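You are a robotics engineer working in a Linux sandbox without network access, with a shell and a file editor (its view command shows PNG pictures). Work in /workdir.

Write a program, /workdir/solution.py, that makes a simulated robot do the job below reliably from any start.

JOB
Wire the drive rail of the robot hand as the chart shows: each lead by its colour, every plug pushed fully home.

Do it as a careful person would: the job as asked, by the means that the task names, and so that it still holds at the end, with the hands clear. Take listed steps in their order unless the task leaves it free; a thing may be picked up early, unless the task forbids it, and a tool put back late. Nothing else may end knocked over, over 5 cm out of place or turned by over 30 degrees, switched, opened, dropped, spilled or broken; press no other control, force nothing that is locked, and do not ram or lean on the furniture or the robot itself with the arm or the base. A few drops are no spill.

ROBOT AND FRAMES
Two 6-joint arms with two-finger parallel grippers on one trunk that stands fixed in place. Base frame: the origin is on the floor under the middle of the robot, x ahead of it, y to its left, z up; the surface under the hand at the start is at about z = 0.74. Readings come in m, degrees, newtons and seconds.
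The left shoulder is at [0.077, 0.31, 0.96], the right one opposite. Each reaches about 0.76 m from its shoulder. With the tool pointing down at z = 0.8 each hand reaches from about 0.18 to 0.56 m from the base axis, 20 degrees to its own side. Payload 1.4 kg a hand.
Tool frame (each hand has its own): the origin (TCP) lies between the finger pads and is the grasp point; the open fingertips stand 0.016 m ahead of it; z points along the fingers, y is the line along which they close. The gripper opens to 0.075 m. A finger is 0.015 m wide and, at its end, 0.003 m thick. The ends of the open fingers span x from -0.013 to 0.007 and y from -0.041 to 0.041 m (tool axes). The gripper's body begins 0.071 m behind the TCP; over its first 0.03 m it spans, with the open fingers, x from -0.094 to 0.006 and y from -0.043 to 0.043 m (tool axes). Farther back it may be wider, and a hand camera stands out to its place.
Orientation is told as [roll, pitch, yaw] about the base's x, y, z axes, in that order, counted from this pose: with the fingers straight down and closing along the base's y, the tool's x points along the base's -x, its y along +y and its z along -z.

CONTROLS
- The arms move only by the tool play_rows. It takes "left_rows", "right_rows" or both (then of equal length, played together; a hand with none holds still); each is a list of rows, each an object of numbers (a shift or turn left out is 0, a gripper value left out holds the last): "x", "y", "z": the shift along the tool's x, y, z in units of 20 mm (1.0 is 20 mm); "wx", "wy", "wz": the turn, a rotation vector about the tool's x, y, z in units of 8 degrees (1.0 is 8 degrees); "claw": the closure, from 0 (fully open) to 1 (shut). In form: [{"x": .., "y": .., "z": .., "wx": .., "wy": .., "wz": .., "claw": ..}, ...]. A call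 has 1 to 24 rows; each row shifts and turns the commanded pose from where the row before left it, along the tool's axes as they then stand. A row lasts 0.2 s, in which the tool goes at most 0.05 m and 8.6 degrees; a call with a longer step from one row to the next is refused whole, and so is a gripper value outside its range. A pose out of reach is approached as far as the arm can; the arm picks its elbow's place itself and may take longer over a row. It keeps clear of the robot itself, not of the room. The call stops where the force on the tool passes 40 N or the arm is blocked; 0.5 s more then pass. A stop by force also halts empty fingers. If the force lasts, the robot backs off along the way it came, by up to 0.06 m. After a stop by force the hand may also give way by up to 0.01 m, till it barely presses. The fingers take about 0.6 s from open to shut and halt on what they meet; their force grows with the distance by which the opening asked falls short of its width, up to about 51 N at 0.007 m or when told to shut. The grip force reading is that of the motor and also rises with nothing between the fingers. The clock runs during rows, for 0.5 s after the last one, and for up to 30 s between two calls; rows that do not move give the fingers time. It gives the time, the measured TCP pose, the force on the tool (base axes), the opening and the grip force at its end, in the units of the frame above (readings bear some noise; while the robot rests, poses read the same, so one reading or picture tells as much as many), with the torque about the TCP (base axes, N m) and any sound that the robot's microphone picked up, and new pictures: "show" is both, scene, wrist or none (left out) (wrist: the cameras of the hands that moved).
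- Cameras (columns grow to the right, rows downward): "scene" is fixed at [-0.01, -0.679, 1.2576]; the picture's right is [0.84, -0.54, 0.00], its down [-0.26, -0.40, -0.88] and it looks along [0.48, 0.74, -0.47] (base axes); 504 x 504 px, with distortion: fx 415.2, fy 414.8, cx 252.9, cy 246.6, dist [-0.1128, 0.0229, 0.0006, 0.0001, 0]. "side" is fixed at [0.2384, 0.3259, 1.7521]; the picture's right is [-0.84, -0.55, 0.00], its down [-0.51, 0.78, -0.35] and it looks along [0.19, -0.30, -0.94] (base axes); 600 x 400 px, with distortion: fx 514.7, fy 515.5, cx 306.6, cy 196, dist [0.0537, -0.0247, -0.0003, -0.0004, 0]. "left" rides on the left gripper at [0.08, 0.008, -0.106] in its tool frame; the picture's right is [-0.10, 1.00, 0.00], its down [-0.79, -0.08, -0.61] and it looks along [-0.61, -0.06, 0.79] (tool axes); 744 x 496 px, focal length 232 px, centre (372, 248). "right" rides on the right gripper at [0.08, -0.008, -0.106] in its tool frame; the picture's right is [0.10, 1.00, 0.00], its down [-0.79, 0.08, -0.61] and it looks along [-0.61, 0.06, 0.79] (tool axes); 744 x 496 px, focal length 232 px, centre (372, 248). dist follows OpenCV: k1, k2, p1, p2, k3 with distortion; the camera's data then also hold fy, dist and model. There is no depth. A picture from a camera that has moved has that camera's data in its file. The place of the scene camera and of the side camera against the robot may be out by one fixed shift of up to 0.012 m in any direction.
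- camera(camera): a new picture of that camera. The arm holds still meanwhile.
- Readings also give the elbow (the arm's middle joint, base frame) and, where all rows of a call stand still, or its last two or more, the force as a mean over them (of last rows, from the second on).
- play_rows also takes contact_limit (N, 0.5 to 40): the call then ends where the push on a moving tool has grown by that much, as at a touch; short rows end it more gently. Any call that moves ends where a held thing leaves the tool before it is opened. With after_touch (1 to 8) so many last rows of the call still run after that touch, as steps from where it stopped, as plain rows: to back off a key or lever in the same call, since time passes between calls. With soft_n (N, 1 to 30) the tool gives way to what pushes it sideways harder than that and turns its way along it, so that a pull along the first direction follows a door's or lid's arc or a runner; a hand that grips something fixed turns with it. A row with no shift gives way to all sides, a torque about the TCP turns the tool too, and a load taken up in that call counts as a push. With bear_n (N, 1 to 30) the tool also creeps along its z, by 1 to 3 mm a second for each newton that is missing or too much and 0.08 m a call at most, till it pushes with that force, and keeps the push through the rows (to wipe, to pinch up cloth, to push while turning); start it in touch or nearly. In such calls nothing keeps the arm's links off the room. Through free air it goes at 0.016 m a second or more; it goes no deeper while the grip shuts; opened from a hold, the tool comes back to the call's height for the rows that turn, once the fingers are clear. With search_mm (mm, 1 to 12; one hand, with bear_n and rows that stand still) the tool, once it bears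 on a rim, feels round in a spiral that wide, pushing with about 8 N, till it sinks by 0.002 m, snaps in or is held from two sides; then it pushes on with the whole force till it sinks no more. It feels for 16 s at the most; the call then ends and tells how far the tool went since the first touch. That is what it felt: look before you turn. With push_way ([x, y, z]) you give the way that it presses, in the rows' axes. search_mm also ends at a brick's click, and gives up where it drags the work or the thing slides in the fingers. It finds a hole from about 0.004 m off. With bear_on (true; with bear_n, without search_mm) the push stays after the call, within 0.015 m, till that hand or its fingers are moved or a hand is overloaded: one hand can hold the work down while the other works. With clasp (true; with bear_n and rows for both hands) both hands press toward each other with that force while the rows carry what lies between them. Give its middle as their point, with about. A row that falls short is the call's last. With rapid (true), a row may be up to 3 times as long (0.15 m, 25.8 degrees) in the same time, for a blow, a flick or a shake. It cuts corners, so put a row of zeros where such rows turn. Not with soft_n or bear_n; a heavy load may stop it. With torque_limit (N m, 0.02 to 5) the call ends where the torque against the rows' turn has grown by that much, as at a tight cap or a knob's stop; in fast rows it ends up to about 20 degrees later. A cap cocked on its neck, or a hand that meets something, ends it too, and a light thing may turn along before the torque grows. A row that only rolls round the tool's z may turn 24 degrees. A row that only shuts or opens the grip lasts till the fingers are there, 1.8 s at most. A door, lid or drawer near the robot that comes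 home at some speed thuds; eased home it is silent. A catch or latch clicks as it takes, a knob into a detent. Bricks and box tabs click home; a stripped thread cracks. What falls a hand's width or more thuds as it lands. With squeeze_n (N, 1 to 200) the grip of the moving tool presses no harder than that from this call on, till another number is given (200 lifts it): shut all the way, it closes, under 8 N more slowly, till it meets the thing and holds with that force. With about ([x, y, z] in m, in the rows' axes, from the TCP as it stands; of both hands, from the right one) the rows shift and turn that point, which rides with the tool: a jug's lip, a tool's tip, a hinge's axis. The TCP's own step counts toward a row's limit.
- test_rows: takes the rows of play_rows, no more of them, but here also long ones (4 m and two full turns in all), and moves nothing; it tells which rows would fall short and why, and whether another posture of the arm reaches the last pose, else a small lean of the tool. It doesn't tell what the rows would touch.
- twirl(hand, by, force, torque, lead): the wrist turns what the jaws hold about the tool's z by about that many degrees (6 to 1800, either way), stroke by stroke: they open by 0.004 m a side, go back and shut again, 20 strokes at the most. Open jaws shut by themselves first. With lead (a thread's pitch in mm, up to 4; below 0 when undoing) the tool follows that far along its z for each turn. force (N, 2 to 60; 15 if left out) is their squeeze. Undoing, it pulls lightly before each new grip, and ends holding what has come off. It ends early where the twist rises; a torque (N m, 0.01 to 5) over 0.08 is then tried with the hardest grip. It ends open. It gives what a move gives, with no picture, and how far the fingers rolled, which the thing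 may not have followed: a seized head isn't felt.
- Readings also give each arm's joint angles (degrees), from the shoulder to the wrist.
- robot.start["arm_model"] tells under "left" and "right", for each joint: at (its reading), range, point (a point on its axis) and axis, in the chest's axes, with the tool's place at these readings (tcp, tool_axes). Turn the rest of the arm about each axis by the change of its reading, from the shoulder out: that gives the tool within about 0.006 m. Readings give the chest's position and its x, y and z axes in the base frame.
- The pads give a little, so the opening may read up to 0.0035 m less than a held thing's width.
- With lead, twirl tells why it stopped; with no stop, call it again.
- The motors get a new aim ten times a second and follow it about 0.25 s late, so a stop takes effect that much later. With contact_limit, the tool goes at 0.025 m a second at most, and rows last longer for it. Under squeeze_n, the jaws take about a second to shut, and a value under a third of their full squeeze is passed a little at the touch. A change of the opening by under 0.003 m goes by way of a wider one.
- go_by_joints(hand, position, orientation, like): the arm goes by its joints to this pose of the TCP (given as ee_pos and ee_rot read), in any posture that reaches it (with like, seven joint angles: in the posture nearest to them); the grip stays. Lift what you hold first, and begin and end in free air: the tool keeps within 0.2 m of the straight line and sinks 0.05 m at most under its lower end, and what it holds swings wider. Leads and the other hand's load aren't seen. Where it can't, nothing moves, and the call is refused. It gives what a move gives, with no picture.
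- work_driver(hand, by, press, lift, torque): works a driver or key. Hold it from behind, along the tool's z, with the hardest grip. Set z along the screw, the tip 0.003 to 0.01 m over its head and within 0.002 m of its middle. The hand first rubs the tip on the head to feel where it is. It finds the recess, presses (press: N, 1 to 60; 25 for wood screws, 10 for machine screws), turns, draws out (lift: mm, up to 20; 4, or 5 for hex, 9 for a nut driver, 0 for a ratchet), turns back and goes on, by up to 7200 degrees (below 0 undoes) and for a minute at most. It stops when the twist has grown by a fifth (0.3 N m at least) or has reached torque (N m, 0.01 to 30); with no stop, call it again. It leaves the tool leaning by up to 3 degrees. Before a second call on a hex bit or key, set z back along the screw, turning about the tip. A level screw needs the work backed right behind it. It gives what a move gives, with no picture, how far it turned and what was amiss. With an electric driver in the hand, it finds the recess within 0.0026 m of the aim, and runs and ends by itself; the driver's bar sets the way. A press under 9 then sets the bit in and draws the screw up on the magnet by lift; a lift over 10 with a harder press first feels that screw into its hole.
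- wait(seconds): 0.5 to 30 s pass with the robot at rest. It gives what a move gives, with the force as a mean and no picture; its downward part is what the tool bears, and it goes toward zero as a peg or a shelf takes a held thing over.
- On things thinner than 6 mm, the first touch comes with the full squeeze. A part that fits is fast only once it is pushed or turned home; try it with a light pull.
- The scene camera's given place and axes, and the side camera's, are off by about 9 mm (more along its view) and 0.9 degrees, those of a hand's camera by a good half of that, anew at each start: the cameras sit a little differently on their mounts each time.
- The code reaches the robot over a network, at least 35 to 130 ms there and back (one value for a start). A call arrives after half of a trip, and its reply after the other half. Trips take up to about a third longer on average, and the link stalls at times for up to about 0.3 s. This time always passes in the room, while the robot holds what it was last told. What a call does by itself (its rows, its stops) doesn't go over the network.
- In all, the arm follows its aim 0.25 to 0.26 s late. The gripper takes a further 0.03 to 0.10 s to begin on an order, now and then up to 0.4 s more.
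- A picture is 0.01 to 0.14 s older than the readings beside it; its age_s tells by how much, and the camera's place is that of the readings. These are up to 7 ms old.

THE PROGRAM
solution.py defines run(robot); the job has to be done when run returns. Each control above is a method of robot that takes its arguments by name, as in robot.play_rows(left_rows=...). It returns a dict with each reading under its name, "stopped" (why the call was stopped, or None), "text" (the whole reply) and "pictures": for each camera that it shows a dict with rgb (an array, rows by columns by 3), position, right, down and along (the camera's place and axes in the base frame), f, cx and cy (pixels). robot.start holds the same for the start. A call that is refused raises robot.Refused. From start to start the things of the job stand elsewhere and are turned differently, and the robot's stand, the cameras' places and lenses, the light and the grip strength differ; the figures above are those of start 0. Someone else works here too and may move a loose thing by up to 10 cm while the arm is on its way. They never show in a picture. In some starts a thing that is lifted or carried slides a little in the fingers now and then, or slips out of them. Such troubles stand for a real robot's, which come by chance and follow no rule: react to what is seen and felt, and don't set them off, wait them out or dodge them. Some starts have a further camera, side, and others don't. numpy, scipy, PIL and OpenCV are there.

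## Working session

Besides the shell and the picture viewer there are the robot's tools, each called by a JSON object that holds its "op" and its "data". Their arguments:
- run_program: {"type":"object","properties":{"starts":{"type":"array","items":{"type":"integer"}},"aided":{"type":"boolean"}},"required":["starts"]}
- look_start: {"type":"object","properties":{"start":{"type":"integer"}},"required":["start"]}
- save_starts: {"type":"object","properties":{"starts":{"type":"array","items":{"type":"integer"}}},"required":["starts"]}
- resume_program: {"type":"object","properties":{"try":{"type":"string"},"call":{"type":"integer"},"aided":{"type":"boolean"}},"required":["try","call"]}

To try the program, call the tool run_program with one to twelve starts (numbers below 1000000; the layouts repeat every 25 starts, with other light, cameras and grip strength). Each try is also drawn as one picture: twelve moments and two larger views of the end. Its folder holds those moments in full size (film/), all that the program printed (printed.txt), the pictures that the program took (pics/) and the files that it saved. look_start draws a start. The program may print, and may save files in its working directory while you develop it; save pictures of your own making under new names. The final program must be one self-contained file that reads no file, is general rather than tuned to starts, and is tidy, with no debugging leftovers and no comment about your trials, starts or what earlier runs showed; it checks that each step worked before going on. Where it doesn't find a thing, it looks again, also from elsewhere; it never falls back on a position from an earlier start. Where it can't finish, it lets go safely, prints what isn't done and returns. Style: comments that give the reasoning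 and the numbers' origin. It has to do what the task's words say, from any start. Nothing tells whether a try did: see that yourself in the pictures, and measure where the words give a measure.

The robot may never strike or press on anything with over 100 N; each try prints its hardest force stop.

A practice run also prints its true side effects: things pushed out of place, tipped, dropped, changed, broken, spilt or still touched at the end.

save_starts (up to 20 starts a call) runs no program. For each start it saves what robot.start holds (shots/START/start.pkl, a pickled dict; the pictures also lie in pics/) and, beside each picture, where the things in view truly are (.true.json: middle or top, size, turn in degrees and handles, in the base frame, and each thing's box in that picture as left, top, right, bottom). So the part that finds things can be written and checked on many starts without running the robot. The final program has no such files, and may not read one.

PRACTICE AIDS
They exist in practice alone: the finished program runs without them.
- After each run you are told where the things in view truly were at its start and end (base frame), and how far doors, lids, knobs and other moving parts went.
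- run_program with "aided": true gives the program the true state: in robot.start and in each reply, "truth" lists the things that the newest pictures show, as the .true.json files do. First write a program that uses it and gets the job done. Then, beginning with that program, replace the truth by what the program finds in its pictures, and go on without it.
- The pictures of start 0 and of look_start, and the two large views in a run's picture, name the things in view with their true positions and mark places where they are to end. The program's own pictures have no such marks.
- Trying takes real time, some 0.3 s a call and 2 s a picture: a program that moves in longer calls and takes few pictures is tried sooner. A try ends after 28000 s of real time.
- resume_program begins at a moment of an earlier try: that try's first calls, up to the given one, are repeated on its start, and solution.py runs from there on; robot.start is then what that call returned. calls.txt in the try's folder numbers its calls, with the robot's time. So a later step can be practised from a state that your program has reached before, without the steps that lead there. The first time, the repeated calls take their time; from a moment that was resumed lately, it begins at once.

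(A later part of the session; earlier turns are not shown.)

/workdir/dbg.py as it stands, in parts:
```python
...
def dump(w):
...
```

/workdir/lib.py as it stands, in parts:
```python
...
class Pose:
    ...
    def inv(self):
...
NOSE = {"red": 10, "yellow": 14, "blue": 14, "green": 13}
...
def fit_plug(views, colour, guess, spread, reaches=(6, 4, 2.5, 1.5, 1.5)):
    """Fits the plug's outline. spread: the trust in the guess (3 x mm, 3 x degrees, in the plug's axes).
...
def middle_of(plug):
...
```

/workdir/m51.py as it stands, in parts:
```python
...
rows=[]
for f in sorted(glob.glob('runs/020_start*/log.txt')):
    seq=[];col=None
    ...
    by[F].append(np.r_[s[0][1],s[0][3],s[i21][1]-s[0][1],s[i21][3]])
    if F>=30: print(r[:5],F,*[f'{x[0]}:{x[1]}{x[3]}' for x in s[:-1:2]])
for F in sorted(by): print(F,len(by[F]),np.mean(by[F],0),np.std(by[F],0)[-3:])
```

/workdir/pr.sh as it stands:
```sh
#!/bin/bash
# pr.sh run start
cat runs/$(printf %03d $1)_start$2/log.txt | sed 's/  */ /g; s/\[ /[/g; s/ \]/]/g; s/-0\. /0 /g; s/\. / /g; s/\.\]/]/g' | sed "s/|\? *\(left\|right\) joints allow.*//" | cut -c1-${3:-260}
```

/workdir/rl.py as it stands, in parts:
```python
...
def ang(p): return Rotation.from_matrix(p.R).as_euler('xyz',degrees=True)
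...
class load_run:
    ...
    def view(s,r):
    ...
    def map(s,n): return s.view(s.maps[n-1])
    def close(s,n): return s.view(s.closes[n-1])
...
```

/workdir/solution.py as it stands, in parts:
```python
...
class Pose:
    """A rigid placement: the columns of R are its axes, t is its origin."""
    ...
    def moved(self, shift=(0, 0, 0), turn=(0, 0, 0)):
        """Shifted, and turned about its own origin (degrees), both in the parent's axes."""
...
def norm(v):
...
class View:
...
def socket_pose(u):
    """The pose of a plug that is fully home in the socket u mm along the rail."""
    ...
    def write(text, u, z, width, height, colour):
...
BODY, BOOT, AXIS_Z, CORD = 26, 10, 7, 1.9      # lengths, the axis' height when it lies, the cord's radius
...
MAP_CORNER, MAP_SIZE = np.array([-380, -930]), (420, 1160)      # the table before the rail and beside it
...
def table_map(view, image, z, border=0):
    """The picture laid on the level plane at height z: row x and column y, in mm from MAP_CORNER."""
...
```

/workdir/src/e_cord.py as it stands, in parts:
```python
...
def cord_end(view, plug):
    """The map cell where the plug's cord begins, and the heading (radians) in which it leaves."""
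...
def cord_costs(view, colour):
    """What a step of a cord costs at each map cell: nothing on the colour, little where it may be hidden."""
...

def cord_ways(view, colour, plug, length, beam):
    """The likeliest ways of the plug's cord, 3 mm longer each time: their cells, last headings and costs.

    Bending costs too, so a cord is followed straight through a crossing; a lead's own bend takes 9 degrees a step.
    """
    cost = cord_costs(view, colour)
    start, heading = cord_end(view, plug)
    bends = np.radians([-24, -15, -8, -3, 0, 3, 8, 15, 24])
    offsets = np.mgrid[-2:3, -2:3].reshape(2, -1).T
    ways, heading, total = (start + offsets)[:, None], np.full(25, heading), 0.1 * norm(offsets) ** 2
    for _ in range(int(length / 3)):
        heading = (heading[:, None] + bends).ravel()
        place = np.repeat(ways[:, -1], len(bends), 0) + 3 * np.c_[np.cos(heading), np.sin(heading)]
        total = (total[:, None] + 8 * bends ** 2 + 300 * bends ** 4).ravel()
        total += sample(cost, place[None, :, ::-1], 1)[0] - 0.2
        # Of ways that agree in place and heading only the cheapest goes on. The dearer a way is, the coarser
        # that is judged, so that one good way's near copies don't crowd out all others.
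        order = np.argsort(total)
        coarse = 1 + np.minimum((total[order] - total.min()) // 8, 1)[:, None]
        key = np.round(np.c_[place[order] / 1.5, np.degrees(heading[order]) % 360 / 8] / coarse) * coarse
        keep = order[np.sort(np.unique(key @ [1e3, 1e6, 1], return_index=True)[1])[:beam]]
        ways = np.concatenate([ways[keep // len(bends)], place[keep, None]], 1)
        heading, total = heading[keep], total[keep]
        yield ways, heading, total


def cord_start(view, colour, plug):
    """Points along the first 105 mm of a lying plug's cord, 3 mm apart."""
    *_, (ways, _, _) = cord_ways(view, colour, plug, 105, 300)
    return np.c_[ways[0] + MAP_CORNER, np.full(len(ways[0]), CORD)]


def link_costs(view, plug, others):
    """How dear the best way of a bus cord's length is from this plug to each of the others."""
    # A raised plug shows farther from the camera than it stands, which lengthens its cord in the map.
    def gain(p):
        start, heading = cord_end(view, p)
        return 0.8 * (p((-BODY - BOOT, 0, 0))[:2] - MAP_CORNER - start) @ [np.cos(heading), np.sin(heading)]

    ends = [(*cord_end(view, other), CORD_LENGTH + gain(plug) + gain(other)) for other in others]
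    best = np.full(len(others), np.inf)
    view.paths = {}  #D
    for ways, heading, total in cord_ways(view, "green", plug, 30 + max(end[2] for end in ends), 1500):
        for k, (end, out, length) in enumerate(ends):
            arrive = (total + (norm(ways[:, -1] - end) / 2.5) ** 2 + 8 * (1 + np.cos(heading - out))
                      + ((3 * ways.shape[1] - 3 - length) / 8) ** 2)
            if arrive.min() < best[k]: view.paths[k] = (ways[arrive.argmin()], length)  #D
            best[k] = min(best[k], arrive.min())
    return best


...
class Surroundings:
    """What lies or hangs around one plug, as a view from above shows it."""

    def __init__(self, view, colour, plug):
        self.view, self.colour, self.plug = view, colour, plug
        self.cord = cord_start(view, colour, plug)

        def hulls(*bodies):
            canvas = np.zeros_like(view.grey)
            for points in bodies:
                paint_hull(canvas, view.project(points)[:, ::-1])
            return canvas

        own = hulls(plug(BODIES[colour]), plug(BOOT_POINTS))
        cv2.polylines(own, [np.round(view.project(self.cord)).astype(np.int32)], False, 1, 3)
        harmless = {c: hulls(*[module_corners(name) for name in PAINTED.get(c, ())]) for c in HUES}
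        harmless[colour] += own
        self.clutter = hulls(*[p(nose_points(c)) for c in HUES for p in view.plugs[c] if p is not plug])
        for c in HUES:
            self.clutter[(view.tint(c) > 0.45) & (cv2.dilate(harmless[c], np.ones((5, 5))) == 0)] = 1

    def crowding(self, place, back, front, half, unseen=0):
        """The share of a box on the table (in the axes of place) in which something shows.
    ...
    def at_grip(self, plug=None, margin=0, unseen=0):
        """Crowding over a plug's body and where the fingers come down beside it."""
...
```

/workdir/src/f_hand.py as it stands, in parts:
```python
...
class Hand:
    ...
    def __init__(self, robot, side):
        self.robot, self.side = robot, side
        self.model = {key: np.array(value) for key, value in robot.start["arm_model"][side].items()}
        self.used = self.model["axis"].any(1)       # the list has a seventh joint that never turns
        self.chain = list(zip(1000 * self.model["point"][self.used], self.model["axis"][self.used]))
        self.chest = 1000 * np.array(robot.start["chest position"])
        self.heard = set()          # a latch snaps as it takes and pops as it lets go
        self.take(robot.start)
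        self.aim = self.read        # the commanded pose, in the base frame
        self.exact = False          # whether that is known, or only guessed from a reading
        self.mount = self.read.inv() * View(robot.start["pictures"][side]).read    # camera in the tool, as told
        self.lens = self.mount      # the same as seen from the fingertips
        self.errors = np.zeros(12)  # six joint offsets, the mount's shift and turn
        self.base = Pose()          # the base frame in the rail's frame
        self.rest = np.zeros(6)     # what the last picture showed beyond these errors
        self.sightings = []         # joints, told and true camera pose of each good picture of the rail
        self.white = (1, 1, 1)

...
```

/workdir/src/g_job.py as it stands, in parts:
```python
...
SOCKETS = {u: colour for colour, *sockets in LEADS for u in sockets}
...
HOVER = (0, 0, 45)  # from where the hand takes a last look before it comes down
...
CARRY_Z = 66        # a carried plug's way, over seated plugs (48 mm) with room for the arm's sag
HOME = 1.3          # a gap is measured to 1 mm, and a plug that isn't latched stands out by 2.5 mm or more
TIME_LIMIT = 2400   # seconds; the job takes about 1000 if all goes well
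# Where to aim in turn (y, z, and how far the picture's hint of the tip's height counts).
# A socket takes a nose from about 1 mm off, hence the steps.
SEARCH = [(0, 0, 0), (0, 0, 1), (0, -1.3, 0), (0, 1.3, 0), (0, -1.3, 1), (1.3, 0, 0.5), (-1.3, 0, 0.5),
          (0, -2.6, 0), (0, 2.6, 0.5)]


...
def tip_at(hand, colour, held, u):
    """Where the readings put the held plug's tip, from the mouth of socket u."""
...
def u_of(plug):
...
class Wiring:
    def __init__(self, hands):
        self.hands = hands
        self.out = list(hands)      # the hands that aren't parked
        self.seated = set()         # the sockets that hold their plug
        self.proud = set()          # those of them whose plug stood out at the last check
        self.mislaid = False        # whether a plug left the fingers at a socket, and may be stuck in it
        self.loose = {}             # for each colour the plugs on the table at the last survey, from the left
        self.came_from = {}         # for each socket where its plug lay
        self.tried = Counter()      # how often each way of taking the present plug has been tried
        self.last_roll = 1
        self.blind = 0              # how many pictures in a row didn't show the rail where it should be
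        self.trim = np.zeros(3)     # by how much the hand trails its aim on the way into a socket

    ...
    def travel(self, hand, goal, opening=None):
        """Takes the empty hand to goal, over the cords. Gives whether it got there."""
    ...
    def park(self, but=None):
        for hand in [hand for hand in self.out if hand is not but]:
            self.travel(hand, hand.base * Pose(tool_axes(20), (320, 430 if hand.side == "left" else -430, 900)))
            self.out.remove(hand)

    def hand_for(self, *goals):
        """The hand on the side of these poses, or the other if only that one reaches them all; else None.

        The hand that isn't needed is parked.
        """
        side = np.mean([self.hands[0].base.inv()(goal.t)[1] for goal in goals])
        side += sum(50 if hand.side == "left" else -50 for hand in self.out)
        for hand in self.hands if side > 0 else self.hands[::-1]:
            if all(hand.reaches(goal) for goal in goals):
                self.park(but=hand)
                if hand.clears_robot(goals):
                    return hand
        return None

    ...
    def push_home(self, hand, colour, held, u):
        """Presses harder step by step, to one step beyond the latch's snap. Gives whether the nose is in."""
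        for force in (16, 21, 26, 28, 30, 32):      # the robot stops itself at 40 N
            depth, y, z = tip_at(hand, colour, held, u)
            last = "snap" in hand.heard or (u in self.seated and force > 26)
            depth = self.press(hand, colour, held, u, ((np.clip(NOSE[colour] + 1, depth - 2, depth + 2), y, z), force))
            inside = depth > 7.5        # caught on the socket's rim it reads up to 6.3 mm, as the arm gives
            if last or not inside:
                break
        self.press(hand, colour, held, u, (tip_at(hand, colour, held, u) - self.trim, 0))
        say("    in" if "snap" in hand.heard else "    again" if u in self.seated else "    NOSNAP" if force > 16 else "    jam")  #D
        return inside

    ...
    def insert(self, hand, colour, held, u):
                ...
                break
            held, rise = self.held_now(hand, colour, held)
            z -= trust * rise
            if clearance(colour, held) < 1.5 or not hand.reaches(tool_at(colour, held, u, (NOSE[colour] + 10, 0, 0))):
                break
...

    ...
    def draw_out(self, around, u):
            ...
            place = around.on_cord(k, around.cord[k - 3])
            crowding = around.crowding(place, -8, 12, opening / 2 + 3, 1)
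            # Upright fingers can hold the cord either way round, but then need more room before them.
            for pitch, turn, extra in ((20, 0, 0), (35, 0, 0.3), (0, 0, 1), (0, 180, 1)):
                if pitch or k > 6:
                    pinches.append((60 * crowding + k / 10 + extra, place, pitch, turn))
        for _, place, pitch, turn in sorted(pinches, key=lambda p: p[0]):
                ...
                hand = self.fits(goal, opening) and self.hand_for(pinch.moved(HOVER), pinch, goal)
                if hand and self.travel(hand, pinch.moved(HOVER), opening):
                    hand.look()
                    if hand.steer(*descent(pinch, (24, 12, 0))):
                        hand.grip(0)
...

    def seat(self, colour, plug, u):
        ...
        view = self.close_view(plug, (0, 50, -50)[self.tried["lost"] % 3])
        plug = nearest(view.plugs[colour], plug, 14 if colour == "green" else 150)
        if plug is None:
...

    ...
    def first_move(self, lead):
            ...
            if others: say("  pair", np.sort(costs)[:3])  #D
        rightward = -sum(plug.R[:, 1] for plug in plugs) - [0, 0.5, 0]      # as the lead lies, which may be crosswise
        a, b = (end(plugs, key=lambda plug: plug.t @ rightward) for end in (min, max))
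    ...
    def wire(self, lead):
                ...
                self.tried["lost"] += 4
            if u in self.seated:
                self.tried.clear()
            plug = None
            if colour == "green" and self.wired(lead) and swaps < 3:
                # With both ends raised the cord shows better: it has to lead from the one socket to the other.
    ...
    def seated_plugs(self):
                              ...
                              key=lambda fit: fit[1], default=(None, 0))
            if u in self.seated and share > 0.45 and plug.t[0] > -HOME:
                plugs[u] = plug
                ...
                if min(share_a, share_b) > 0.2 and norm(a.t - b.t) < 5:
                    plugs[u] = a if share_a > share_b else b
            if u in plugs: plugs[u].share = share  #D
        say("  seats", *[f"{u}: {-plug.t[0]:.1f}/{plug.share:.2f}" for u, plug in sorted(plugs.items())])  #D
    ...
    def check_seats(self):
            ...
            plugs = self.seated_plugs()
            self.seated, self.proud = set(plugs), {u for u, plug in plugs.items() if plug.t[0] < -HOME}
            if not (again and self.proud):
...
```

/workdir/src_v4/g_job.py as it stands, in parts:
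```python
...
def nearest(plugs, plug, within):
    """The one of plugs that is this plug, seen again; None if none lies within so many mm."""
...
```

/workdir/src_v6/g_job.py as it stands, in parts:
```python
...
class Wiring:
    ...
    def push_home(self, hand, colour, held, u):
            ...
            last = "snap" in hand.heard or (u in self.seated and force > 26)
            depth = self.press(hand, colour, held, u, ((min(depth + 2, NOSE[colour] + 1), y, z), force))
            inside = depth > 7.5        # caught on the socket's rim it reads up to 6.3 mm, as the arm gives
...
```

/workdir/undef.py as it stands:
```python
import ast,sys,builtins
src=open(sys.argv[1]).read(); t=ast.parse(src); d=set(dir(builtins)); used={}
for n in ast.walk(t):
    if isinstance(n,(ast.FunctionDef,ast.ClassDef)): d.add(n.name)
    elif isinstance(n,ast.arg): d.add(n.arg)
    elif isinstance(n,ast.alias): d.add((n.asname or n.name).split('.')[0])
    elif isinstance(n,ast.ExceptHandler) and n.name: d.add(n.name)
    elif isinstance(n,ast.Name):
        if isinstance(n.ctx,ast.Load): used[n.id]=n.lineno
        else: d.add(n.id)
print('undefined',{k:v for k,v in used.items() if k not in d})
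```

View /workdir/v/a.png

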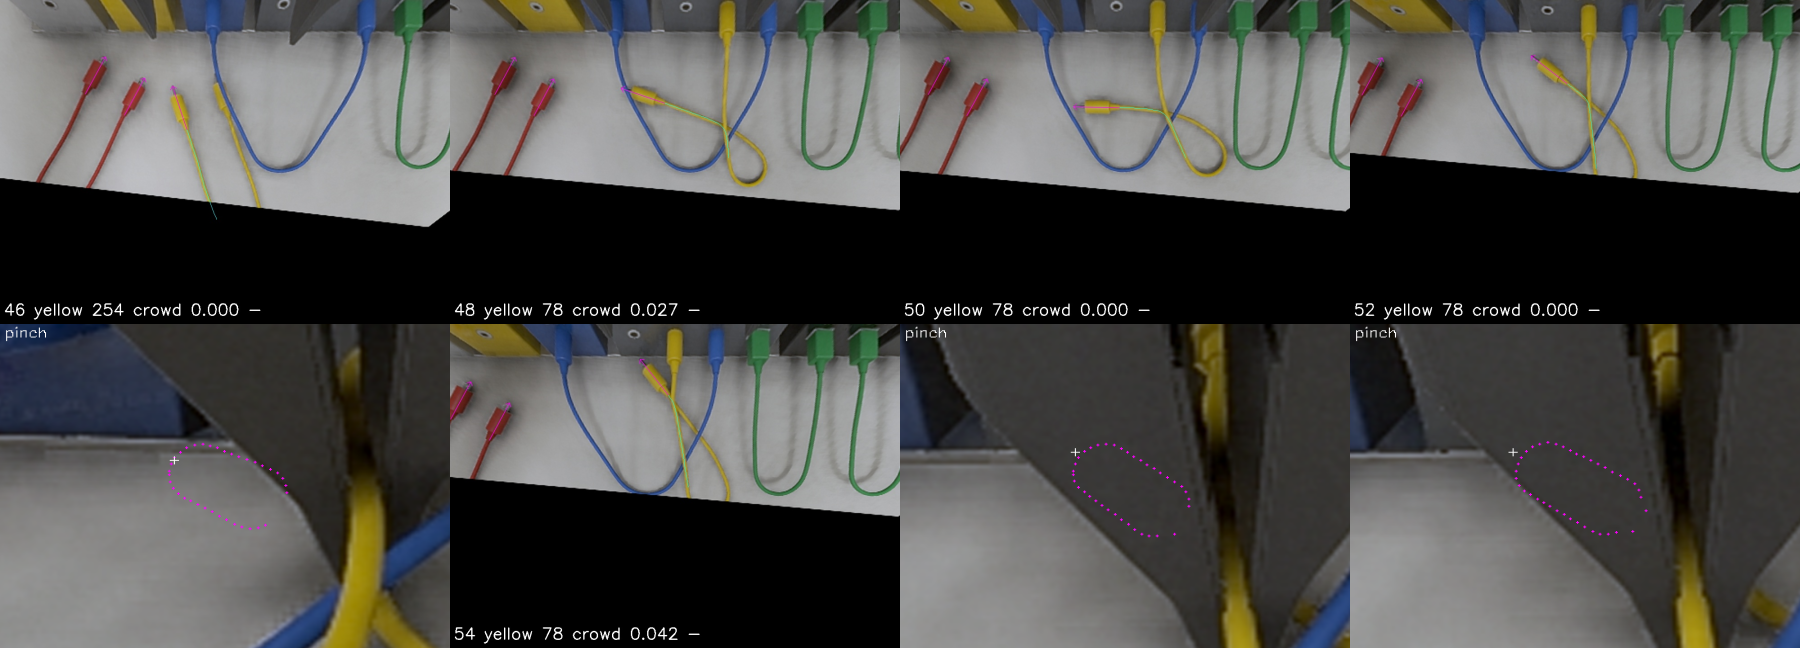

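```bash
cd /workdir && ./pr.sh 21 87 110 | grep -B7 "again" | cut -c1-100 | head -c 2200; echo; grep -n -i "pop" runs/021_start87/log.txt runs/023_start46/log.txt | cut -c1-200 | head -5; ./pr.sh 23 46 110 | grep -A14 "m46 yellow" | cut -c1-100 | tail -9
```

```text
 seats 0: -0.4/0.98 78: -0.6/0.51 151: -0.3/0.67 216: -0.7/0.95 254: -0.4/1.00 292: -0.6/1.00 330: -
 1385 r d57 seated: [-4.3 -521.5 40.3] [0 -0.2 0.6] off [0.1 -0.7 1.8] w 15.1 n 27 
 F16 [13 -1.7 2.8] f [-6.5 0.2 1.1]
 F21 [15.1 -2 4.1] f [-21.1 -0.8 -4.6]
 F26 [15.8 -1.7 5.2] f [-9.3 1.8 -5.7]
 F28 [16.9 -1.7 6.1] f [-20.3 0.2 -10.3]
 F0 [11.7 -1.4 1.7] f [-3.7 -0.4 -3.8]
 again
--
 seats 0: -0.4/0.98 78: -0.5/0.52 151: -0.3/0.63 216: -0.6/0.95 254: -0.4/1.00 292: -0.5/1.00 330: -
 1438 r d58 seated: [-2.7 -521 40.5] [0 -0.1 0.2] off [-0.1 -1.1 0.3] w 15.1 n 27 
 F16 [14.6 -1.9 3] f [-17.3 -0.3 -3.1]
 F21 [15.8 -2 4.8] f [-9.4 0.5 -10.3]
 F26 [16.8 -2 6.1] f [-5.1 2.3 -12.6]
 F28 [17.3 -2 6.7] f [-18.6 1.4 -15.8]
 F0 [11.9 -0.4 2.7] f [5.6 1.4 -8.9]
 again
--
 seats 0: -0.4/0.98 78: -0.6/0.53 151: -0.3/0.69 216: -0.7/0.94 254: -0.4/1.00 292: -0.4/0.98 330: -
 1630 r d59 seated: [-2.4 -520.9 40.6] [0 0 0.1] off [0.2 -1.1 -0.3] w 15.1 n 27 
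 F16 [15 -1.6 3] f [-13.4 -1.1 -3.1]
 F21 [16.2 -1.8 4.6] f [-7 0.7 -8.5]
 F26 [18 -1.8 6.3] f [-4.1 2.7 -12.9]
 F28 [18.4 -1.9 6.5] f [-8 2.7 -13.1]
 F0 [13.3 -1.4 2.3] f [6.3 1.9 -5.6]
 again

 carry [-0.9 1 0.8] w 12.2 
 854 l d38 standoff: [-30.1 -252.6 40] [0.5 0.1 0.3] before 0.89 share 0.92 px 0.88 off [-0.3 -0.1 0
 at [-2 -0.2 0.1]
 F10 [9 0.8 0.7] f [-9.2 3.4 -2.1]
 F16 [13.8 2.3 0.9] f [-14.1 2.6 -1.6]
 F21 [19.7 3.2 2]S f [-16.9 2.3 -2.3]
 F26 [21.4 4.3 2.5] f [-18.1 -2.9 -3]
 F0 [15.1 0.3 -0.6] f [-4.1 2.9 -1.4]
 in
```

```bash
cd /workdir && ./pr.sh 23 112 170 | grep -A48 "green 521 crowd" | grep -E "shut|standoff|F10|F16|^ *in" | sed 's/standoff: .*before/before/; s/ f \[/ f[/' | cut -c1-150 | head -c 2300; echo; ./pr.sh 23 31 190 | grep -A75 "green 669 crowd" | tail -52 | grep -E "shut|standoff|F10|^ *in" | sed 's/standoff: .*before/before/' | cut -c1-150 | head -c 1800
```

```text
 772 r d34 shut: [-26.7 -501.2 7.3] [0 0 13.1] share 0.73 heel 1.62 covered 0.00 ahead -0.26 high -0.23 w 15.0 n 33 
 777 r d35 before 0.90 share 0.89 px 0.45 off [-0.6 0.2 0.4] da -1.23 SLID clear 6.84 w 15.0 n 31 
 F10 [4.8 0.2 0.8] f[-12.8 -0.7 2.1]
 F16 [6.4 0 1] f[-19.6 -1.7 3.5]
 789 r d36 before 0.73 share 0.80 px 1.33 off [-0.2 0.2 -0.2] da -5.04 SLID clear 6.84 w 14.9 n 32 
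 F10 [4.8 -0.1 1.5] f[-11.8 -1 0.1]
 F16 [6.4 -0.1 1.8] f[-18.6 -0.5 2.3]
 802 r d37 before 0.83 share 0.87 px 0.44 off [-0.1 0.2 0.2] da -1.57 SLID clear 6.84 w 14.9 n 32 
 F10 [4.8 -0.3 -0.5] f[-11.5 -0.1 0.6]
 F16 [6 -0.3 -0.3] f[-20.4 -1.7 1.9]
 815 r d38 before 0.95 share 0.93 px 0.44 off [-1.5 0.2 0.7] da -0.74 SLID clear 6.84 w 14.9 n 32 
 F10 [4.5 -0.6 1.6] f[-3.3 0.7 1.6]
 F16 [5.9 -1 2.3] f[-12.7 -0.2 2]
 827 r d39 before 0.90 share 0.92 px 0.34 off [-0.9 0.1 0.4] da -0.86 SLID clear 6.84 w 14.9 n 32 
 F10 [4.7 -0.4 -0.7] f[-10.2 -0.9 -0.3]
 F16 [6.5 -0.9 -0.4] f[-18.8 -0.5 2.5]
 840 r d40 before 0.83 share 0.84 px 0.34 off [-1.4 0.1 0.7] da -0.80 SLID clear 6.84 w 14.9 n 32 
 F10 [4.4 1.3 0.1] f[-10.3 0.4 3.6]
 F16 [5.9 1.4 0.8] f[-20 -1.1 2.3]

 F10 [3 -1 -2] f [-9.6 0 4.4]
 631 r d32 before 0.76 share 0.76 px 1.12 off [1 0.4 -0.1] da -4.49 SLID clear 5.52 w 14.8 n 17 
 F10 [2.5 -0.1 -0.8] f [-12.4 -0.9 1.9]
 640 r d33 before 0.73 share 0.78 px 1.12 off [1.1 0.4 -0.2] da -4.60 SLID clear 5.52 w 14.8 n 17 
 F10 [6.1 -2.1 0.9] f [-3.9 0.5 -2.5]
 in
 701 l d35 shut: [-60.1 -260.2 7.3] [0 -0.1 -11.7] share 0.74 heel 1.27 covered 0.00 ahead 0.83 high -0.53 w 12.3 n 29 
 706 l d36 before 0.75 share 0.84 px 0.79 off [4.3 -0.4 -1.9] da -3.50 SLID clear 5.83 w 12.3 n 26 
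 F10 [9.5 1.4 1.9] f [-6.5 0.5 -1]
 in
 741 l d38 shut: [-44.6 -204.6 7.4] [0.1 0 26.2] share 0.78 heel 1.27 covered 0.00 ahead -0.06 high -0.58 w 12.3 n 16 
 746 l d39 before 0.44 share 0.61 px 4.07 off [2.4 -0.5 -3] da -15.16 SLID clear 6.87 w 12.3 n 28 
```

```bash
cd /workdir && cat > m60.py <<'E'
from rl import *
import re
from multiprocessing import Pool
def job(f):
    run,st=map(int,re.search(r'(\d+)_start(\d+)',f).groups()); V=load_run(run,st); out=[]; cur=None
    for l in open(f):
        if m:=re.search(r' (\w) d(\d+) standoff',l): cur=[run,st,int(m[2]),m[1]]
        elif cur and (m:=re.match(r'\s+at \[(.*?)\]',l)): cur.append(np.array(m[1].split(),float))
        elif cur and (m:=re.match(r'\s+F10 \[(.*?)\]',l)): cur.append(np.array(m[1].split(),float))
        elif cur and l.strip() in ('in','miss','NOSNAP','jam') and len(cur)==6:
            v=V.close(cur[2]); plug=v.r['plug']; c=v.r['colour']
            seen=plug
            for reaches in ((5,3,2,1.5),(3,2,1.5)): seen,sh=fit_plug([v],c,seen,(2,1.5,3,1,4,2),reaches)
            d=plug.inv()*seen
            out.append((*cur,l.strip(),c,d((NOSE[c],0,0))[1],middle_of(d)[1],ang(d)[2],sh,round(-plug.t[1]))); cur=None
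    return out
with Pool(2) as p: R=sum(p.map(job,[f for f in sorted(glob.glob('runs/02*_start*/log.txt'))]),[])
pickle.dump(R,open('m60.pkl','wb'))
for c in ('green','other'):
  for side in 'lr':
    H=[r for r in R if r[6]=='in' and (r[7]=='green')==(c=='green') and r[3]==side]
    A=np.array([[r[4][1],r[5][1],r[5][2],r[8],r[9],r[10]] for r in H])
    print(c,side,len(A),'mean',np.round(A.mean(0),2).tolist(),'sd',np.round(A.std(0),2).tolist(),'corr entry y vs tip,mid,yaw',[round(np.corrcoef(A[:,1],A[:,k])[0,1],2) for k in (3,4,5)])
for r in R:
    if r[6]!='in' and r[0]>=21 or abs(r[4][1])>.8: print(r[0],r[1],r[2],r[3],r[7][0],r[12],r[4][1:],r[5],r[6],f'{r[8]:.1f} {r[9]:.1f} {r[10]:.1f} {r[11]:.2f}')
E
OMP_NUM_THREADS=1 python m60.py | sed 's/  */ /g; s/np.float64//g' | head -c 4500
```

```text
green l 12 mean [0.01, 1.33, 1.4, -0.27, -0.12, -0.34] sd [0.77, 0.8, 0.35, 0.63, 0.2, 0.97] corr entry y vs tip,mid,yaw [(-0.43), (-0.43), (-0.42)]
green r 188 mean [0.02, -0.42, 1.74, 0.68, 0.29, 0.85] sd [0.54, 0.85, 0.5, 0.63, 0.22, 0.96] corr entry y vs tip,mid,yaw [(-0.09), (-0.04), (-0.1)]
other l 143 mean [0.11, 0.49, 1.51, -0.7, -0.32, -0.83] sd [0.53, 0.87, 0.49, 0.72, 0.29, 1.1] corr entry y vs tip,mid,yaw [(-0.02), (0.07), (-0.06)]
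other r 7 mean [-0.07, -0.83, 1.39, 0.92, 0.45, 0.99] sd [0.35, 0.62, 0.32, 0.54, 0.23, 0.72] corr entry y vs tip,mid,yaw [(-0.56), (-0.58), (-0.49)]
20 34 29 l b 152 [1.4 0.2] [7.4 0.3 2.4] in -0.7 -0.4 -0.6 0.71
20 35 6 l y 257 [ 1. -0.] [7.9 0.7 1.8] in -0.7 -0.2 -1.2 0.80
20 35 15 l g 330 [1.7 0.2] [4.1 2.8 1.2] miss -0.4 -0.3 -0.2 0.46
20 35 16 l g 331 [ 1.3 -0.4] [4.3 3.4 0.8] in -0.8 -0.3 -1.1 0.44
20 35 19 r g 424 [1. 0.5] [10.5 -1.1 1.6] in 1.1 0.3 1.8 0.73
20 35 41 l r 217 [1.2 0.5] [1.7 3.2 1.8] miss 0.1 0.2 -0.2 0.65
20 35 42 l r 217 [2.2 0.2] [1.9 3.4 1.1] miss 0.1 0.2 -0.3 0.67
20 35 54 l b 154 [1.1 0.6] [6.7 0.5 1.7] in -1.7 -0.6 -2.3 0.59
20 37 14 l y 75 [-0.9 1.2] [ 5.5 0.2 -0.9] NOSNAP -1.7 -0.9 -1.8 0.66
20 42 12 l y 79 [1.2 1.6] [8.1 1. 1.3] in -0.9 -1.1 0.3 0.43
20 73 32 r g 482 [-0.9 0.6] [ 8.4 -0.4 1.2] in 1.0 0.6 0.9 0.84
20 73 46 r g 674 [ 1.8 -1.7] [9.4 1.3 1.3] in 1.2 0.5 1.4 0.75
21 33 15 l r 216 [ 0.9 -1.2] [8.2 2.1 2. ] in -0.7 -0.2 -1.3 0.84
21 40 30 r g 326 [-1. 0.2] [10.3 -1.1 2. ] in 0.4 0.3 0.3 0.92
21 40 33 r g 669 [0.2 0.2] [ 2. -0.6 -0.1] miss 0.6 0.3 0.7 0.77
21 40 34 r g 668 [ 0.4 -0.1] [ 1.9 -0.7 -1.8] miss 0.3 0.2 0.4 0.82
21 47 17 r g 481 [0.9 0.1] [ 7.2 -0.7 1.2] in 0.4 0.2 0.4 0.88
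21 47 20 r g 426 [-0.9 0.5] [10. -1.5 1.2] in 0.0 0.0 0.0 0.71
21 47 23 l g 390 [-1.3 0.7] [9.5 0.4 1.1] in 0.3 -0.1 0.8 0.88
21 47 38 l y 77 [-0.7 0.7] [ 7.5 -0.4 1.9] NOSNAP -0.4 -0.4 -0.1 0.41
21 74 12 l y 78 [1. 0.2] [ 8. -0.2 1.5] in -0.6 -0.2 -0.7 0.49
21 74 26 r g 613 [-1.4 0.1] [7.8 0.7 1.7] in 0.5 0.2 0.5 0.95
21 74 29 r g 669 [-0.2 0.9] [ 4.4 -0. 0.7] jam 0.7 0.2 1.1 0.90
21 74 30 r g 670 [0.7 0.8] [4.3 0.5 0.6] miss 0.0 0.0 0.0 0.82
21 74 58 r g 431 [1.2 0.6] [ 9.7 -1.1 1.2] in 0.1 0.0 0.2 0.82
21 92 9 l y 252 [-1. 0.3] [10.4 0.6 1.7] in -0.2 -0.1 -0.2 0.91
21 92 12 l y 79 [1.5 0.1] [ 9.2 -0.2 2. ] in 1.0 0.1 1.9 0.44
22 25 28 r g 331 [1.1 0.6] [ 9.7 -0.7 1.3] in 0.3 0.2 0.3 0.77
22 25 37 r g 519 [ 0.4 -0.3] [ 8.1 -0.3 2.4] NOSNAP -0.1 -0.0 -0.1 0.89
22 26 27 l b 152 [1.2 0.6] [6.7 0.4 0.8] in -0.8 -0.4 -1.0 0.69
22 27 27 r g 427 [1. 1.2] [ 9.8 -0.6 1.4] in 0.6 0.4 0.5 0.87
22 27 33 r g 521 [0.9 0.3] [ 7.9 -0.8 0.8] in 0.7 0.3 0.9 0.82
22 27 42 r g 671 [-1.1 0.7] [8.4 0.1 1.7] in 0.7 0.4 0.6 0.85
22 29 6 l g 330 [-1.1 1.6] [10.4 1.5 1.4] in -0.9 -0.3 -1.2 0.84
22 29 12 r g 484 [-1.1 -1. ] [ 8.9 -0.9 1.2] in 0.3 0.1 0.4 0.90
22 29 23 r g 614 [-1.3 0.4] [ 8.8 -0.8 1.9] in -0.5 -0.1 -0.9 0.84
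22 29 26 r g 668 [-0.2 0.4] [ 6.9 -0.3 1.3] NOSNAP -0.0 0.1 -0.2 0.90
22 29 53 l b 291 [1.5 0.1] [8.7 2.3 1.6] in -0.7 -0.3 -1.0 0.89
22 30 9 r g 426 [-1. -0.4] [ 9.6 -0.8 1.6] in 0.9 0.3 1.3 0.83
22 30 30 l y 257 [-1. 0.9] [9.7 0.6 0.9] in -0.4 0.0 -0.8 1.00
23 112 9 l y 248 [-0.2 -0.4] [10.6 1.1 3.2] NOSNAP -1.5 -0.5 -2.0 0.64
23 112 14 l y 248 [ 1. -0.7] [7.3 1.3 1.6] in -1.2 -0.3 -1.8 0.64
23 112 35 r g 519 [-0.2 -0.1] [4.8 0.2 0.8] jam 0.2 0.2 0.1 0.91
23 112 36 r g 522 [ 0.1 -0.5] [ 4.8 -0.1 1.5] jam 0.4 0.2 0.5 0.80
23 112 37 r g 521 [-0.3 -0.7] [ 4.8 -0.3 -0.5] jam 0.5 0.2 0.6 0.89
23 112 38 r g 520 [0.4 1.6] [ 4.5 -0.6 1.6] jam 0.5 0.2 0.6 0.92
23 112 39 r g 520 [ 0.6 -0.8] [ 4.7 -0.4 -0.7] jam 0.3 0.1 0.4 0.90
23 112 40 r g 520 [1.8 1.3] [4.4 1.3 0.1] jam -0.0 0.1 -0.2 0.86
23 112 41 r g 520 [-1.3 1. ] [ 8.2 -0.5 1.7] in 0.3 0.2 0.2 0.96
23 112 47 r g 386 [-1. -1.3] [ 9.1 -0.1 1.9] in 0.0 0.1 -0.2 0.81
23 31 24 r g 670 [-0. 0.8] [ 6.4 -0.9 1.6] NOSNAP 0.9 0.4 1.2 0.85
23 31 27 r g 668 [-0.1 0.8] [ 3.2 0.1 -0. ] miss 0.9 0.4 1.1 0.82
23 31 28 r g 666 [0.3 0.3] [ 3. -1.1 0.4] miss 1.0 0.4 1.2 0.81
23 31 29 r g 666 [-0.6 -1.7] [ 2.9 -0.7 -0.4] miss 0.9 0.4 1.1 0.81
23 31 30 r g 667 [-0.1 1.1] [2.5 0.6 1.9] miss 0.6 0.3 0.7 0.83
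23 31 31 r g 667 [ 0.6 -0.7] [ 3. -1. -2.] miss 0.8 0.3 1.0 0.83
23 31 32 r g 666 [1.3 0.6] [ 2.5 -0.1 -0.8] miss 0.8 0.3 1.1 0.82
23 31 33 r g 666 [-1.7 0.4] [ 6.1 -2.1 0.9] in 0.8 0.3 1.0 0.82
23 31 36 l b 295 [1.2 0. ] [9.5 1.4 1.9] in -0.9 -0.4 -1.1 0.86
23 31 51 l r 218 [0.3 0.6] [3.8 1.6 1.5] miss -1.2 -0.6 -1.5 0.70
23 31 
```

```bash
cd /workdir && for f in runs/02[123]_start*/log.txt; do grep -B8 NOSNAP $f | grep -E "F(10|21|26|30|32) " | sed 's/  */ /g; s/\[ /[/g; s/ f / /' | tr '\n' ';' | sed 's/$/\n/' | grep F; done | head -c 2400; sed -i "s#runs/020_start#runs/02[123]_start#; s/if F>=30: print/if 0: print/" m51.py; python m51.py | sed 's/  */ /g'
```

```text
 F10 [7.5 -0.4 1.9] [-6.7 0.7 -2.5]; F21 [15.4 0.9 4.1] [-16.8 -0.8 -7.5]; F26 [17.7 0.4 5.2] [-17.5 -0.5 -7.8]; F30 [19.6 0.3 6.5] [-16.7 -0.4 -15.6]; F32 [20.8 0.8 6.9] [-20. 0.1 -12.9];
 F10 [8.1 -0.3 2.4] [-2.6 1.1 -2.8]; F21 [15.4 -1.1 4.3] [-17.3 0.5 -7.6]; F26 [16.3 -1.4 5.2] [-15.5 1.3 -8.9]; F30 [17.6 -0.8 6.2] [-20.3 -0.2 -11.4]; F32 [19.1 -0.9 6.8] [-16.1 0.6 -13.5];
 F10 [6.9 -0.3 1.3] [-7.4 -0.4 -3.5]; F21 [14.8 -1.5 3.2] [-7.3 0.3 -6.8]; F26 [16.1 -2.1 3.8] [-11.2 0.5 -8.3]; F30 [17.3 -2.4 4.9] [-14.5 1.9 -12.3]; F32 [18. -2.2 5. ] [-17.9 1. -10.8];
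 F10 [10.6 1.1 3.2] [-9.4 2.4 -1.4]; F21 [17.2 3.3 4.2] [-21.1 2. -1.1]; F26 [18.7 4.5 5. ] [-17.7 -3.9 -0.4]; F30 [21.1 5. 5.5] [-30.1 1.3 -0.1]; F32 [21.4 5.6 5.1] [-26.6 -1.9 0.9];
 F10 [6.4 -0.9 1.6] [-9.8 -1.3 -3.8]; F21 [13. -2.5 3.7] [-16.1 0. -6.9]; F26 [14.8 -3.2 4.7] [-16.5 0.8 -7.2]; F30 [15.8 -3.4 5.4] [-24.7 -0.1 -10.4]; F32 [16.3 -3. 5.7] [-15. -1.1 -11.9];
 F10 [7.4 -0.4 1.4] [-6. -1. -3.3]; F21 [14.2 -1.4 3.4] [-4.1 2.3 -6.9]; F26 [16. -1.2 4. ] [-9.1 1.5 -3.9]; F30 [17.1 -1.4 5.2] [-12.7 1.1 -8.9]; F32 [19.5 -1.2 5.7] [-19.5 -0.7 -11. ];
16 3 [ 9.3 -0.2 1.8 -10.1 -1.1 -1.3 8.9 -0.4 0.9 -19.2 -3.9 0.2] [4.1 1.6 0.9]
21 135 [ 9.1 0. 1.6 -6.7 0.1 -1.6 9.2 -0. 1.6 -16.4 0.1 -3.4] [3.3 2.3 2. ]
26 87 [ 7.9 -0. 1.7 -6.1 0. -2.3 7.6 -0.2 1.8 -15.7 -0.1 -4.9] [3.3 1.4 1.5]
28 26 [ 7.7 -0.2 1.7 -6.9 0. -2.4 7.4 -0.4 1.9 -15.4 -0.2 -5.4] [2.5 1.1 1.3]
30 13 [ 7.5 -0. 1.6 -5.2 -0.1 -3.3 7.6 -0.3 2. -14.8 0. -6.9] [3.2 1. 1.7]
32 4 [ 7.2 -0.1 1.8 -8.5 0.2 -3.4 7.4 -0.2 2.4 -12.5 -0.2 -9.2] [2.7 1.3 2.3]
99 6 [ 7.8 -0.2 2. -7. 0.2 -2.9 7.2 -0.2 1.8 -13.8 0.7 -6.1] [6. 1.1 2.3]
```

```bash
cd /workdir && grep -h "  pair" runs/023*/log.txt | sed 's/  */ /g; s/pair//' | tr '\n' ' ' | head -c 1200; echo; grep -c "partner" runs/023*/log.txt | cut -d: -f2 | tr '\n' ' '; grep -n "Surroundings(" src/*.py
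```

```text
  [ -9.6 335.9 1184.3]   [-9. 13.3 72.5]   [ -8.9 737.9 749.5]   [-9.4]   [ -9.8 60.3 422.1]   [ -9.9 715.1 2100.9]   [ -9. 50.9 287.8]   [-8.8]   [ -8.7 327.2 1205.8]   [ -3.4 55.6 154.1]   [ -8.5 949.5 2319.8]   [-5.5]   [ -9.2 253.5 1215.4]   [ -9.3 57.7 200.8]   [ -8.6 52.2 166.5]   [-3.]   [ -8.7 422.1 1248.2]   [ -9.1 425.6 1572.1]   [-8.9 49. 99.7]   [-9.]   [ -8.7 94.3 530.4]   [ -9.4 528.8 942.8]   [ -9.1 990.2 2493.9]   [ -8.1 1219.1 2911.6]   [ -8.7 434.6 1584.5]   [-8.9]   [ -8.1 160.2 912.5]   [ 756.3 3154.4 4043.8]   [ -8.3 228.3 1118.4]   [-8.7] 
11 13 13 11 12 29 11 src/g_job.py:600:        around = Surroundings(view, colour, plug)
src/g_job.py:650:            crowded = sum(Surroundings(p.view, colour, p).at_grip() > CROWDED for p in own)
```

```bash
cd /workdir && python - <<'E'
def rep(a,b):
    global s
    assert s.count(a)==1,(s.count(a),a)
    s=s.replace(a,b)
p='src/e_cord.py'; s=open(p).read()
rep("def cord_ways(view, colour, plug, length, beam):","def cord_ways(view, cost, plug, length, beam):")
rep('''    cost = cord_costs(view, colour)
    start, heading = cord_end(view, plug)
    bends''','''    start, heading = cord_end(view, plug)
    bends''')
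rep('''def cord_start(view, colour, plug):
    """Points along the first 105 mm of a lying plug's cord, 3 mm apart."""
    *_, (ways, _, _) = cord_ways(view, colour, plug, 105, 300)
''','''def follow_cord(view, colour, plug, length, others=()):
    """Points along a lying plug's cord, 3 mm apart. The cords of the other plugs aren't taken for it."""
    cost = cord_costs(view, colour)
    for other in others:
        *_, (ways, _, _) = cord_ways(view, cost, other, 135, 300)
        cv2.polylines(cost, [np.round(ways[0, :, ::-1]).astype(np.int32)], False, 1.5, 5)
    *_, (ways, _, _) = cord_ways(view, cost, plug, length, 300)
''')
rep('''cord_ways(view, "green", plug, 30 + max(end[2] for end in ends), 1500):''','''cord_ways(view, cost, plug, 30 + max(end[2] for end in ends), 1500):''')
rep('''    best = np.full(len(others), np.inf)
''','''    cost, best = cord_costs(view, "green"), np.full(len(others), np.inf)
''')
rep('''    def __init__(self, view, colour, plug):
        self.view, self.colour, self.plug = view, colour, plug
        self.cord = cord_start(view, colour, plug)
''','''    def __init__(self, view, colour, plug, seated):
        self.view, self.colour, self.plug = view, colour, plug
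        self.cord = follow_cord(view, colour, plug, 105, [socket_pose(u) for u in sorted(seated) if SOCKETS[u] == colour
                                                          and abs(u - u_of(plug)) < 200])
''')
open(p,'w').write(s)
p='src/g_job.py'; s=open(p).read()
rep("around = Surroundings(view, colour, plug)","around = Surroundings(view, colour, plug, self.seated)")
rep("Surroundings(p.view, colour, p).at_grip()","Surroundings(p.view, colour, p, self.seated).at_grip()")
# single plug
rep('''        rightward = -sum(''','''        if len(plugs) == 1:     # the other end is hidden; the way that the cord bends tells which end this is
            beyond_bend = follow_cord(plugs[0].view, colour, plugs[0], 240)[-1]
            return plugs[0], left if plugs[0].inv()(beyond_bend)[1] < 0 else right
        rightward = -sum(''')
# pinch memory
rep('''        self.last_roll = 1
''','''        self.pinched = []           # where its cord has been pinched
        self.last_roll = 1
''')
rep('''            crowding = around.crowding(place, -8, 12, opening / 2 + 3, 1)
''','''            crowding = around.crowding(place, -8, 12, opening / 2 + 3, 1)
            repeats = sum(norm(place.t - before) < 15 for before in self.pinched)     # it didn't help there
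''')
rep("pinches.append((60 * crowding + k / 10 + extra, place, pitch, turn))","pinches.append((60 * crowding + k / 10 + 4 * repeats + extra, place, pitch, turn))")
rep('''                if hand and self.travel(hand, pinch.moved(HOVER), opening):
''','''                if hand and self.travel(hand, pinch.moved(HOVER), opening):
                    self.pinched.append(place.t)
''')
rep('''            if u in self.seated:
                self.tried.clear()
''','''            if u in self.seated:
                self.tried.clear()
                self.pinched.clear()
''')
# push
rep('''        for force in (16, 21, 26, 28, 30, 32):      # the robot stops itself at 40 N
            depth, y, z = tip_at(hand, colour, held, u)
''','''        z = tip_at(hand, colour, held, u)[2]    # it reads higher as the arm gives; to follow that would cock the plug
        for force in (16, 21, 26, 30, 34, 38):      # a quarter of it goes into that give; the robot stops at 40 N
            depth, y, _ = tip_at(hand, colour, held, u)
''')
rep("((np.clip(NOSE[colour] + 1, depth - 2, depth + 2), y, z), force))","((min(depth + 2, NOSE[colour] + 1), y, z), force))")
# bias and search
rep('''# Where to aim in turn (y, z, and how far the picture's hint of the tip's height counts).
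# A socket takes a nose from about 1 mm off, hence the steps.
SEARCH = [(0, 0, 0), (0, 0, 1), (0, -1.3, 0), (0, 1.3, 0), (0, -1.3, 1), (1.3, 0, 0.5), (-1.3, 0, 0.5),
          (0, -2.6, 0), (0, 2.6, 0.5)]
''','''# Where to aim in turn: toward the hand's own side, up, and how far the picture's hint of the tip's height counts.
# A socket takes a nose from about 1 mm off, hence the steps, and on average draws it 0.4 mm to that side.
SEARCH = [(0.4, 0, 0), (0.4, 0, 1), (0.4, -1.3, 0), (1.7, 0, 0.5), (0.4, 1.3, 0), (0.4, -1.3, 1), (-0.9, 0, 0.5),
          (0.4, -2.6, 0), (0.4, 2.6, 0.5)]
''')
rep('''            z -= trust * rise
''','''            y, z = hand.outward * y, z - trust * rise
''')
rep('''(320, 430 if hand.side == "left" else -430, 900)''','''(320, 430 * hand.outward, 900)''')
rep('''sum(50 if hand.side == "left" else -50 for hand in self.out)''','''sum(50 * hand.outward for hand in self.out)''')
# home threshold
rep('''HOME = 1.3          # a gap is measured to 1 mm, and a plug that isn't latched stands out by 2.5 mm or more
''','''# The widest gap of a plug that is home. A gap is measured to 0.7 mm, and round bodies read 0.4 mm too short.
HOME = {"red": 0.4, "yellow": 0.4, "blue": 0.4, "green": 0.8}
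''')
rep("plug.t[0] > -HOME:","plug.t[0] > -HOME[SOCKETS[u]]:")
rep("if plug.t[0] < -HOME}","if plug.t[0] < -HOME[SOCKETS[u]]}")
rep('''                    plugs[u] = a if share_a > share_b else b
''','''                    plugs[u] = Pose(a.R, np.average([a.t, b.t], 0, [share_a, share_b]))
''')
open(p,'w').write(s)
p='src/f_hand.py'; s=open(p).read()
rep('''        self.robot, self.side = robot, side
''','''        self.robot, self.side, self.outward = robot, side, 1 if side == "left" else -1
''')
open(p,'w').write(s)
E
./build.sh dbg.py && python undef.py solution.py; cat > m61.py <<'E'
from rl import *
ims=[]
for run,st,n,c,near,seated in [(23,46,52,'yellow',(-41,-215),{254}),(23,46,54,'yellow',(-24,-232),{254}),(20,37,91,'green',(-40,-501),{330,387,427,481,575}),(21,74,70,'green',(-40,-444),{481,521,575,615,669}),(23,46,43,'yellow',(-84,-113),set())]:
    v=load_run(run,st).map(n); 
    if not v.plugs[c]: continue
    p=min(v.plugs[c],key=lambda p:norm(middle_of(p)[:2]-near))
    cord=Surroundings(v,c,p,seated).cord if seated else follow_cord(v,c,p,240)
    im=np.stack([table_map(v,np.ascontiguousarray(v.rgb[...,k]),CORD) for k in (2,1,0)],-1)
    im=cv2.resize(np.clip((im/255)**.75*280,0,255).astype(np.uint8),None,fx=2,fy=2)
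    for q in cord: cv2.circle(im,tuple(np.round((q[:2]-MAP_CORNER)[::-1]*2).astype(int)),1,(255,0,255),-1)
    y=int(2*(p.t[1]-MAP_CORNER[1])); ims.append(im[280:790,y-200:y+140][::-1,::-1])
    print(len(v.plugs[c]),p.inv()(cord[-1]))
cv2.imwrite('v/a.png',np.hstack(ims))
E
python m61.py
```

```text
undefined {}
1 [-137.    16.4   -5.4]
1 [-137.3    3.1   -5.5]
3 [-128.1    0.1   -4.9]
3 [-135.2   17.2   -3.8]
2 [-116.8  -51.2   -5.4]
```

View /workdir/v/a.png

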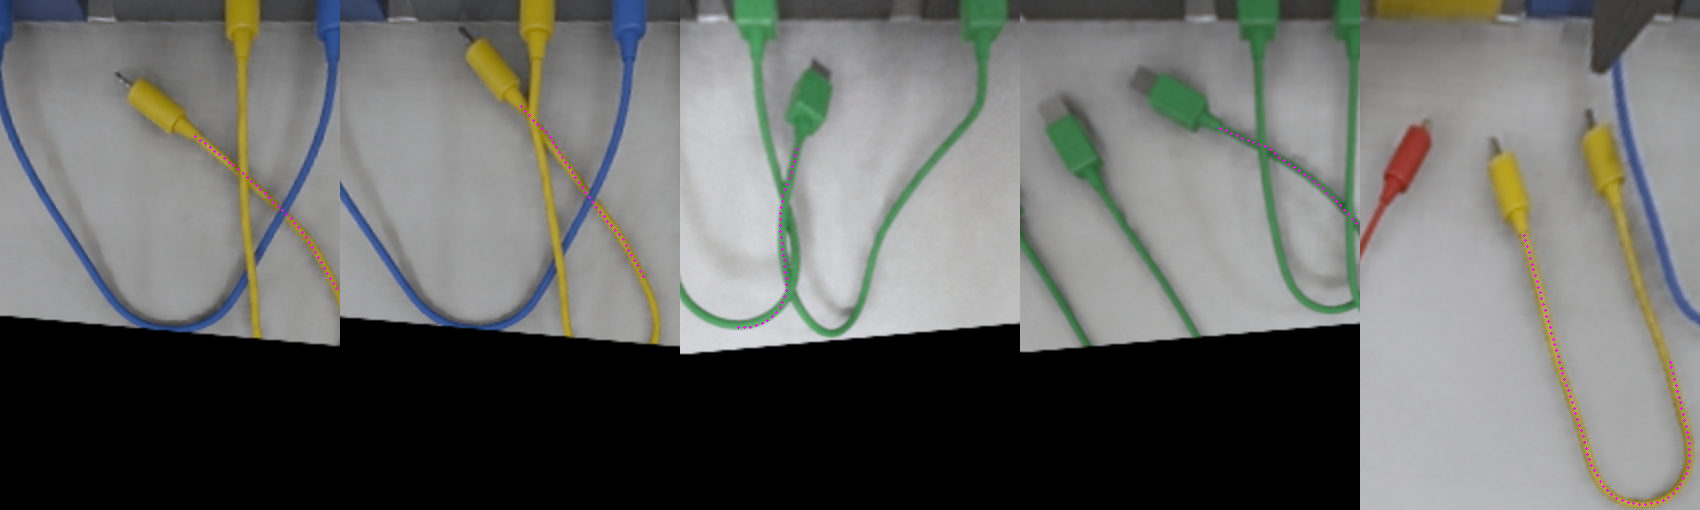

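```bash
cd /workdir && python - <<'E'
p='src/g_job.py'; s=open(p).read()
a='''nearest(view.plugs[colour], plug, 14 if colour == "green" else 150)'''
assert s.count(a)==1
s=s.replace(a,'''nearest(view.plugs[colour], plug, 14)    # if it has been moved or is hidden, it is sought anew''')
open(p,'w').write(s)
E
./build.sh dbg.py && python undef.py solution.py; cp solution.py sol_v9.py
```

```text
undefined {}
```

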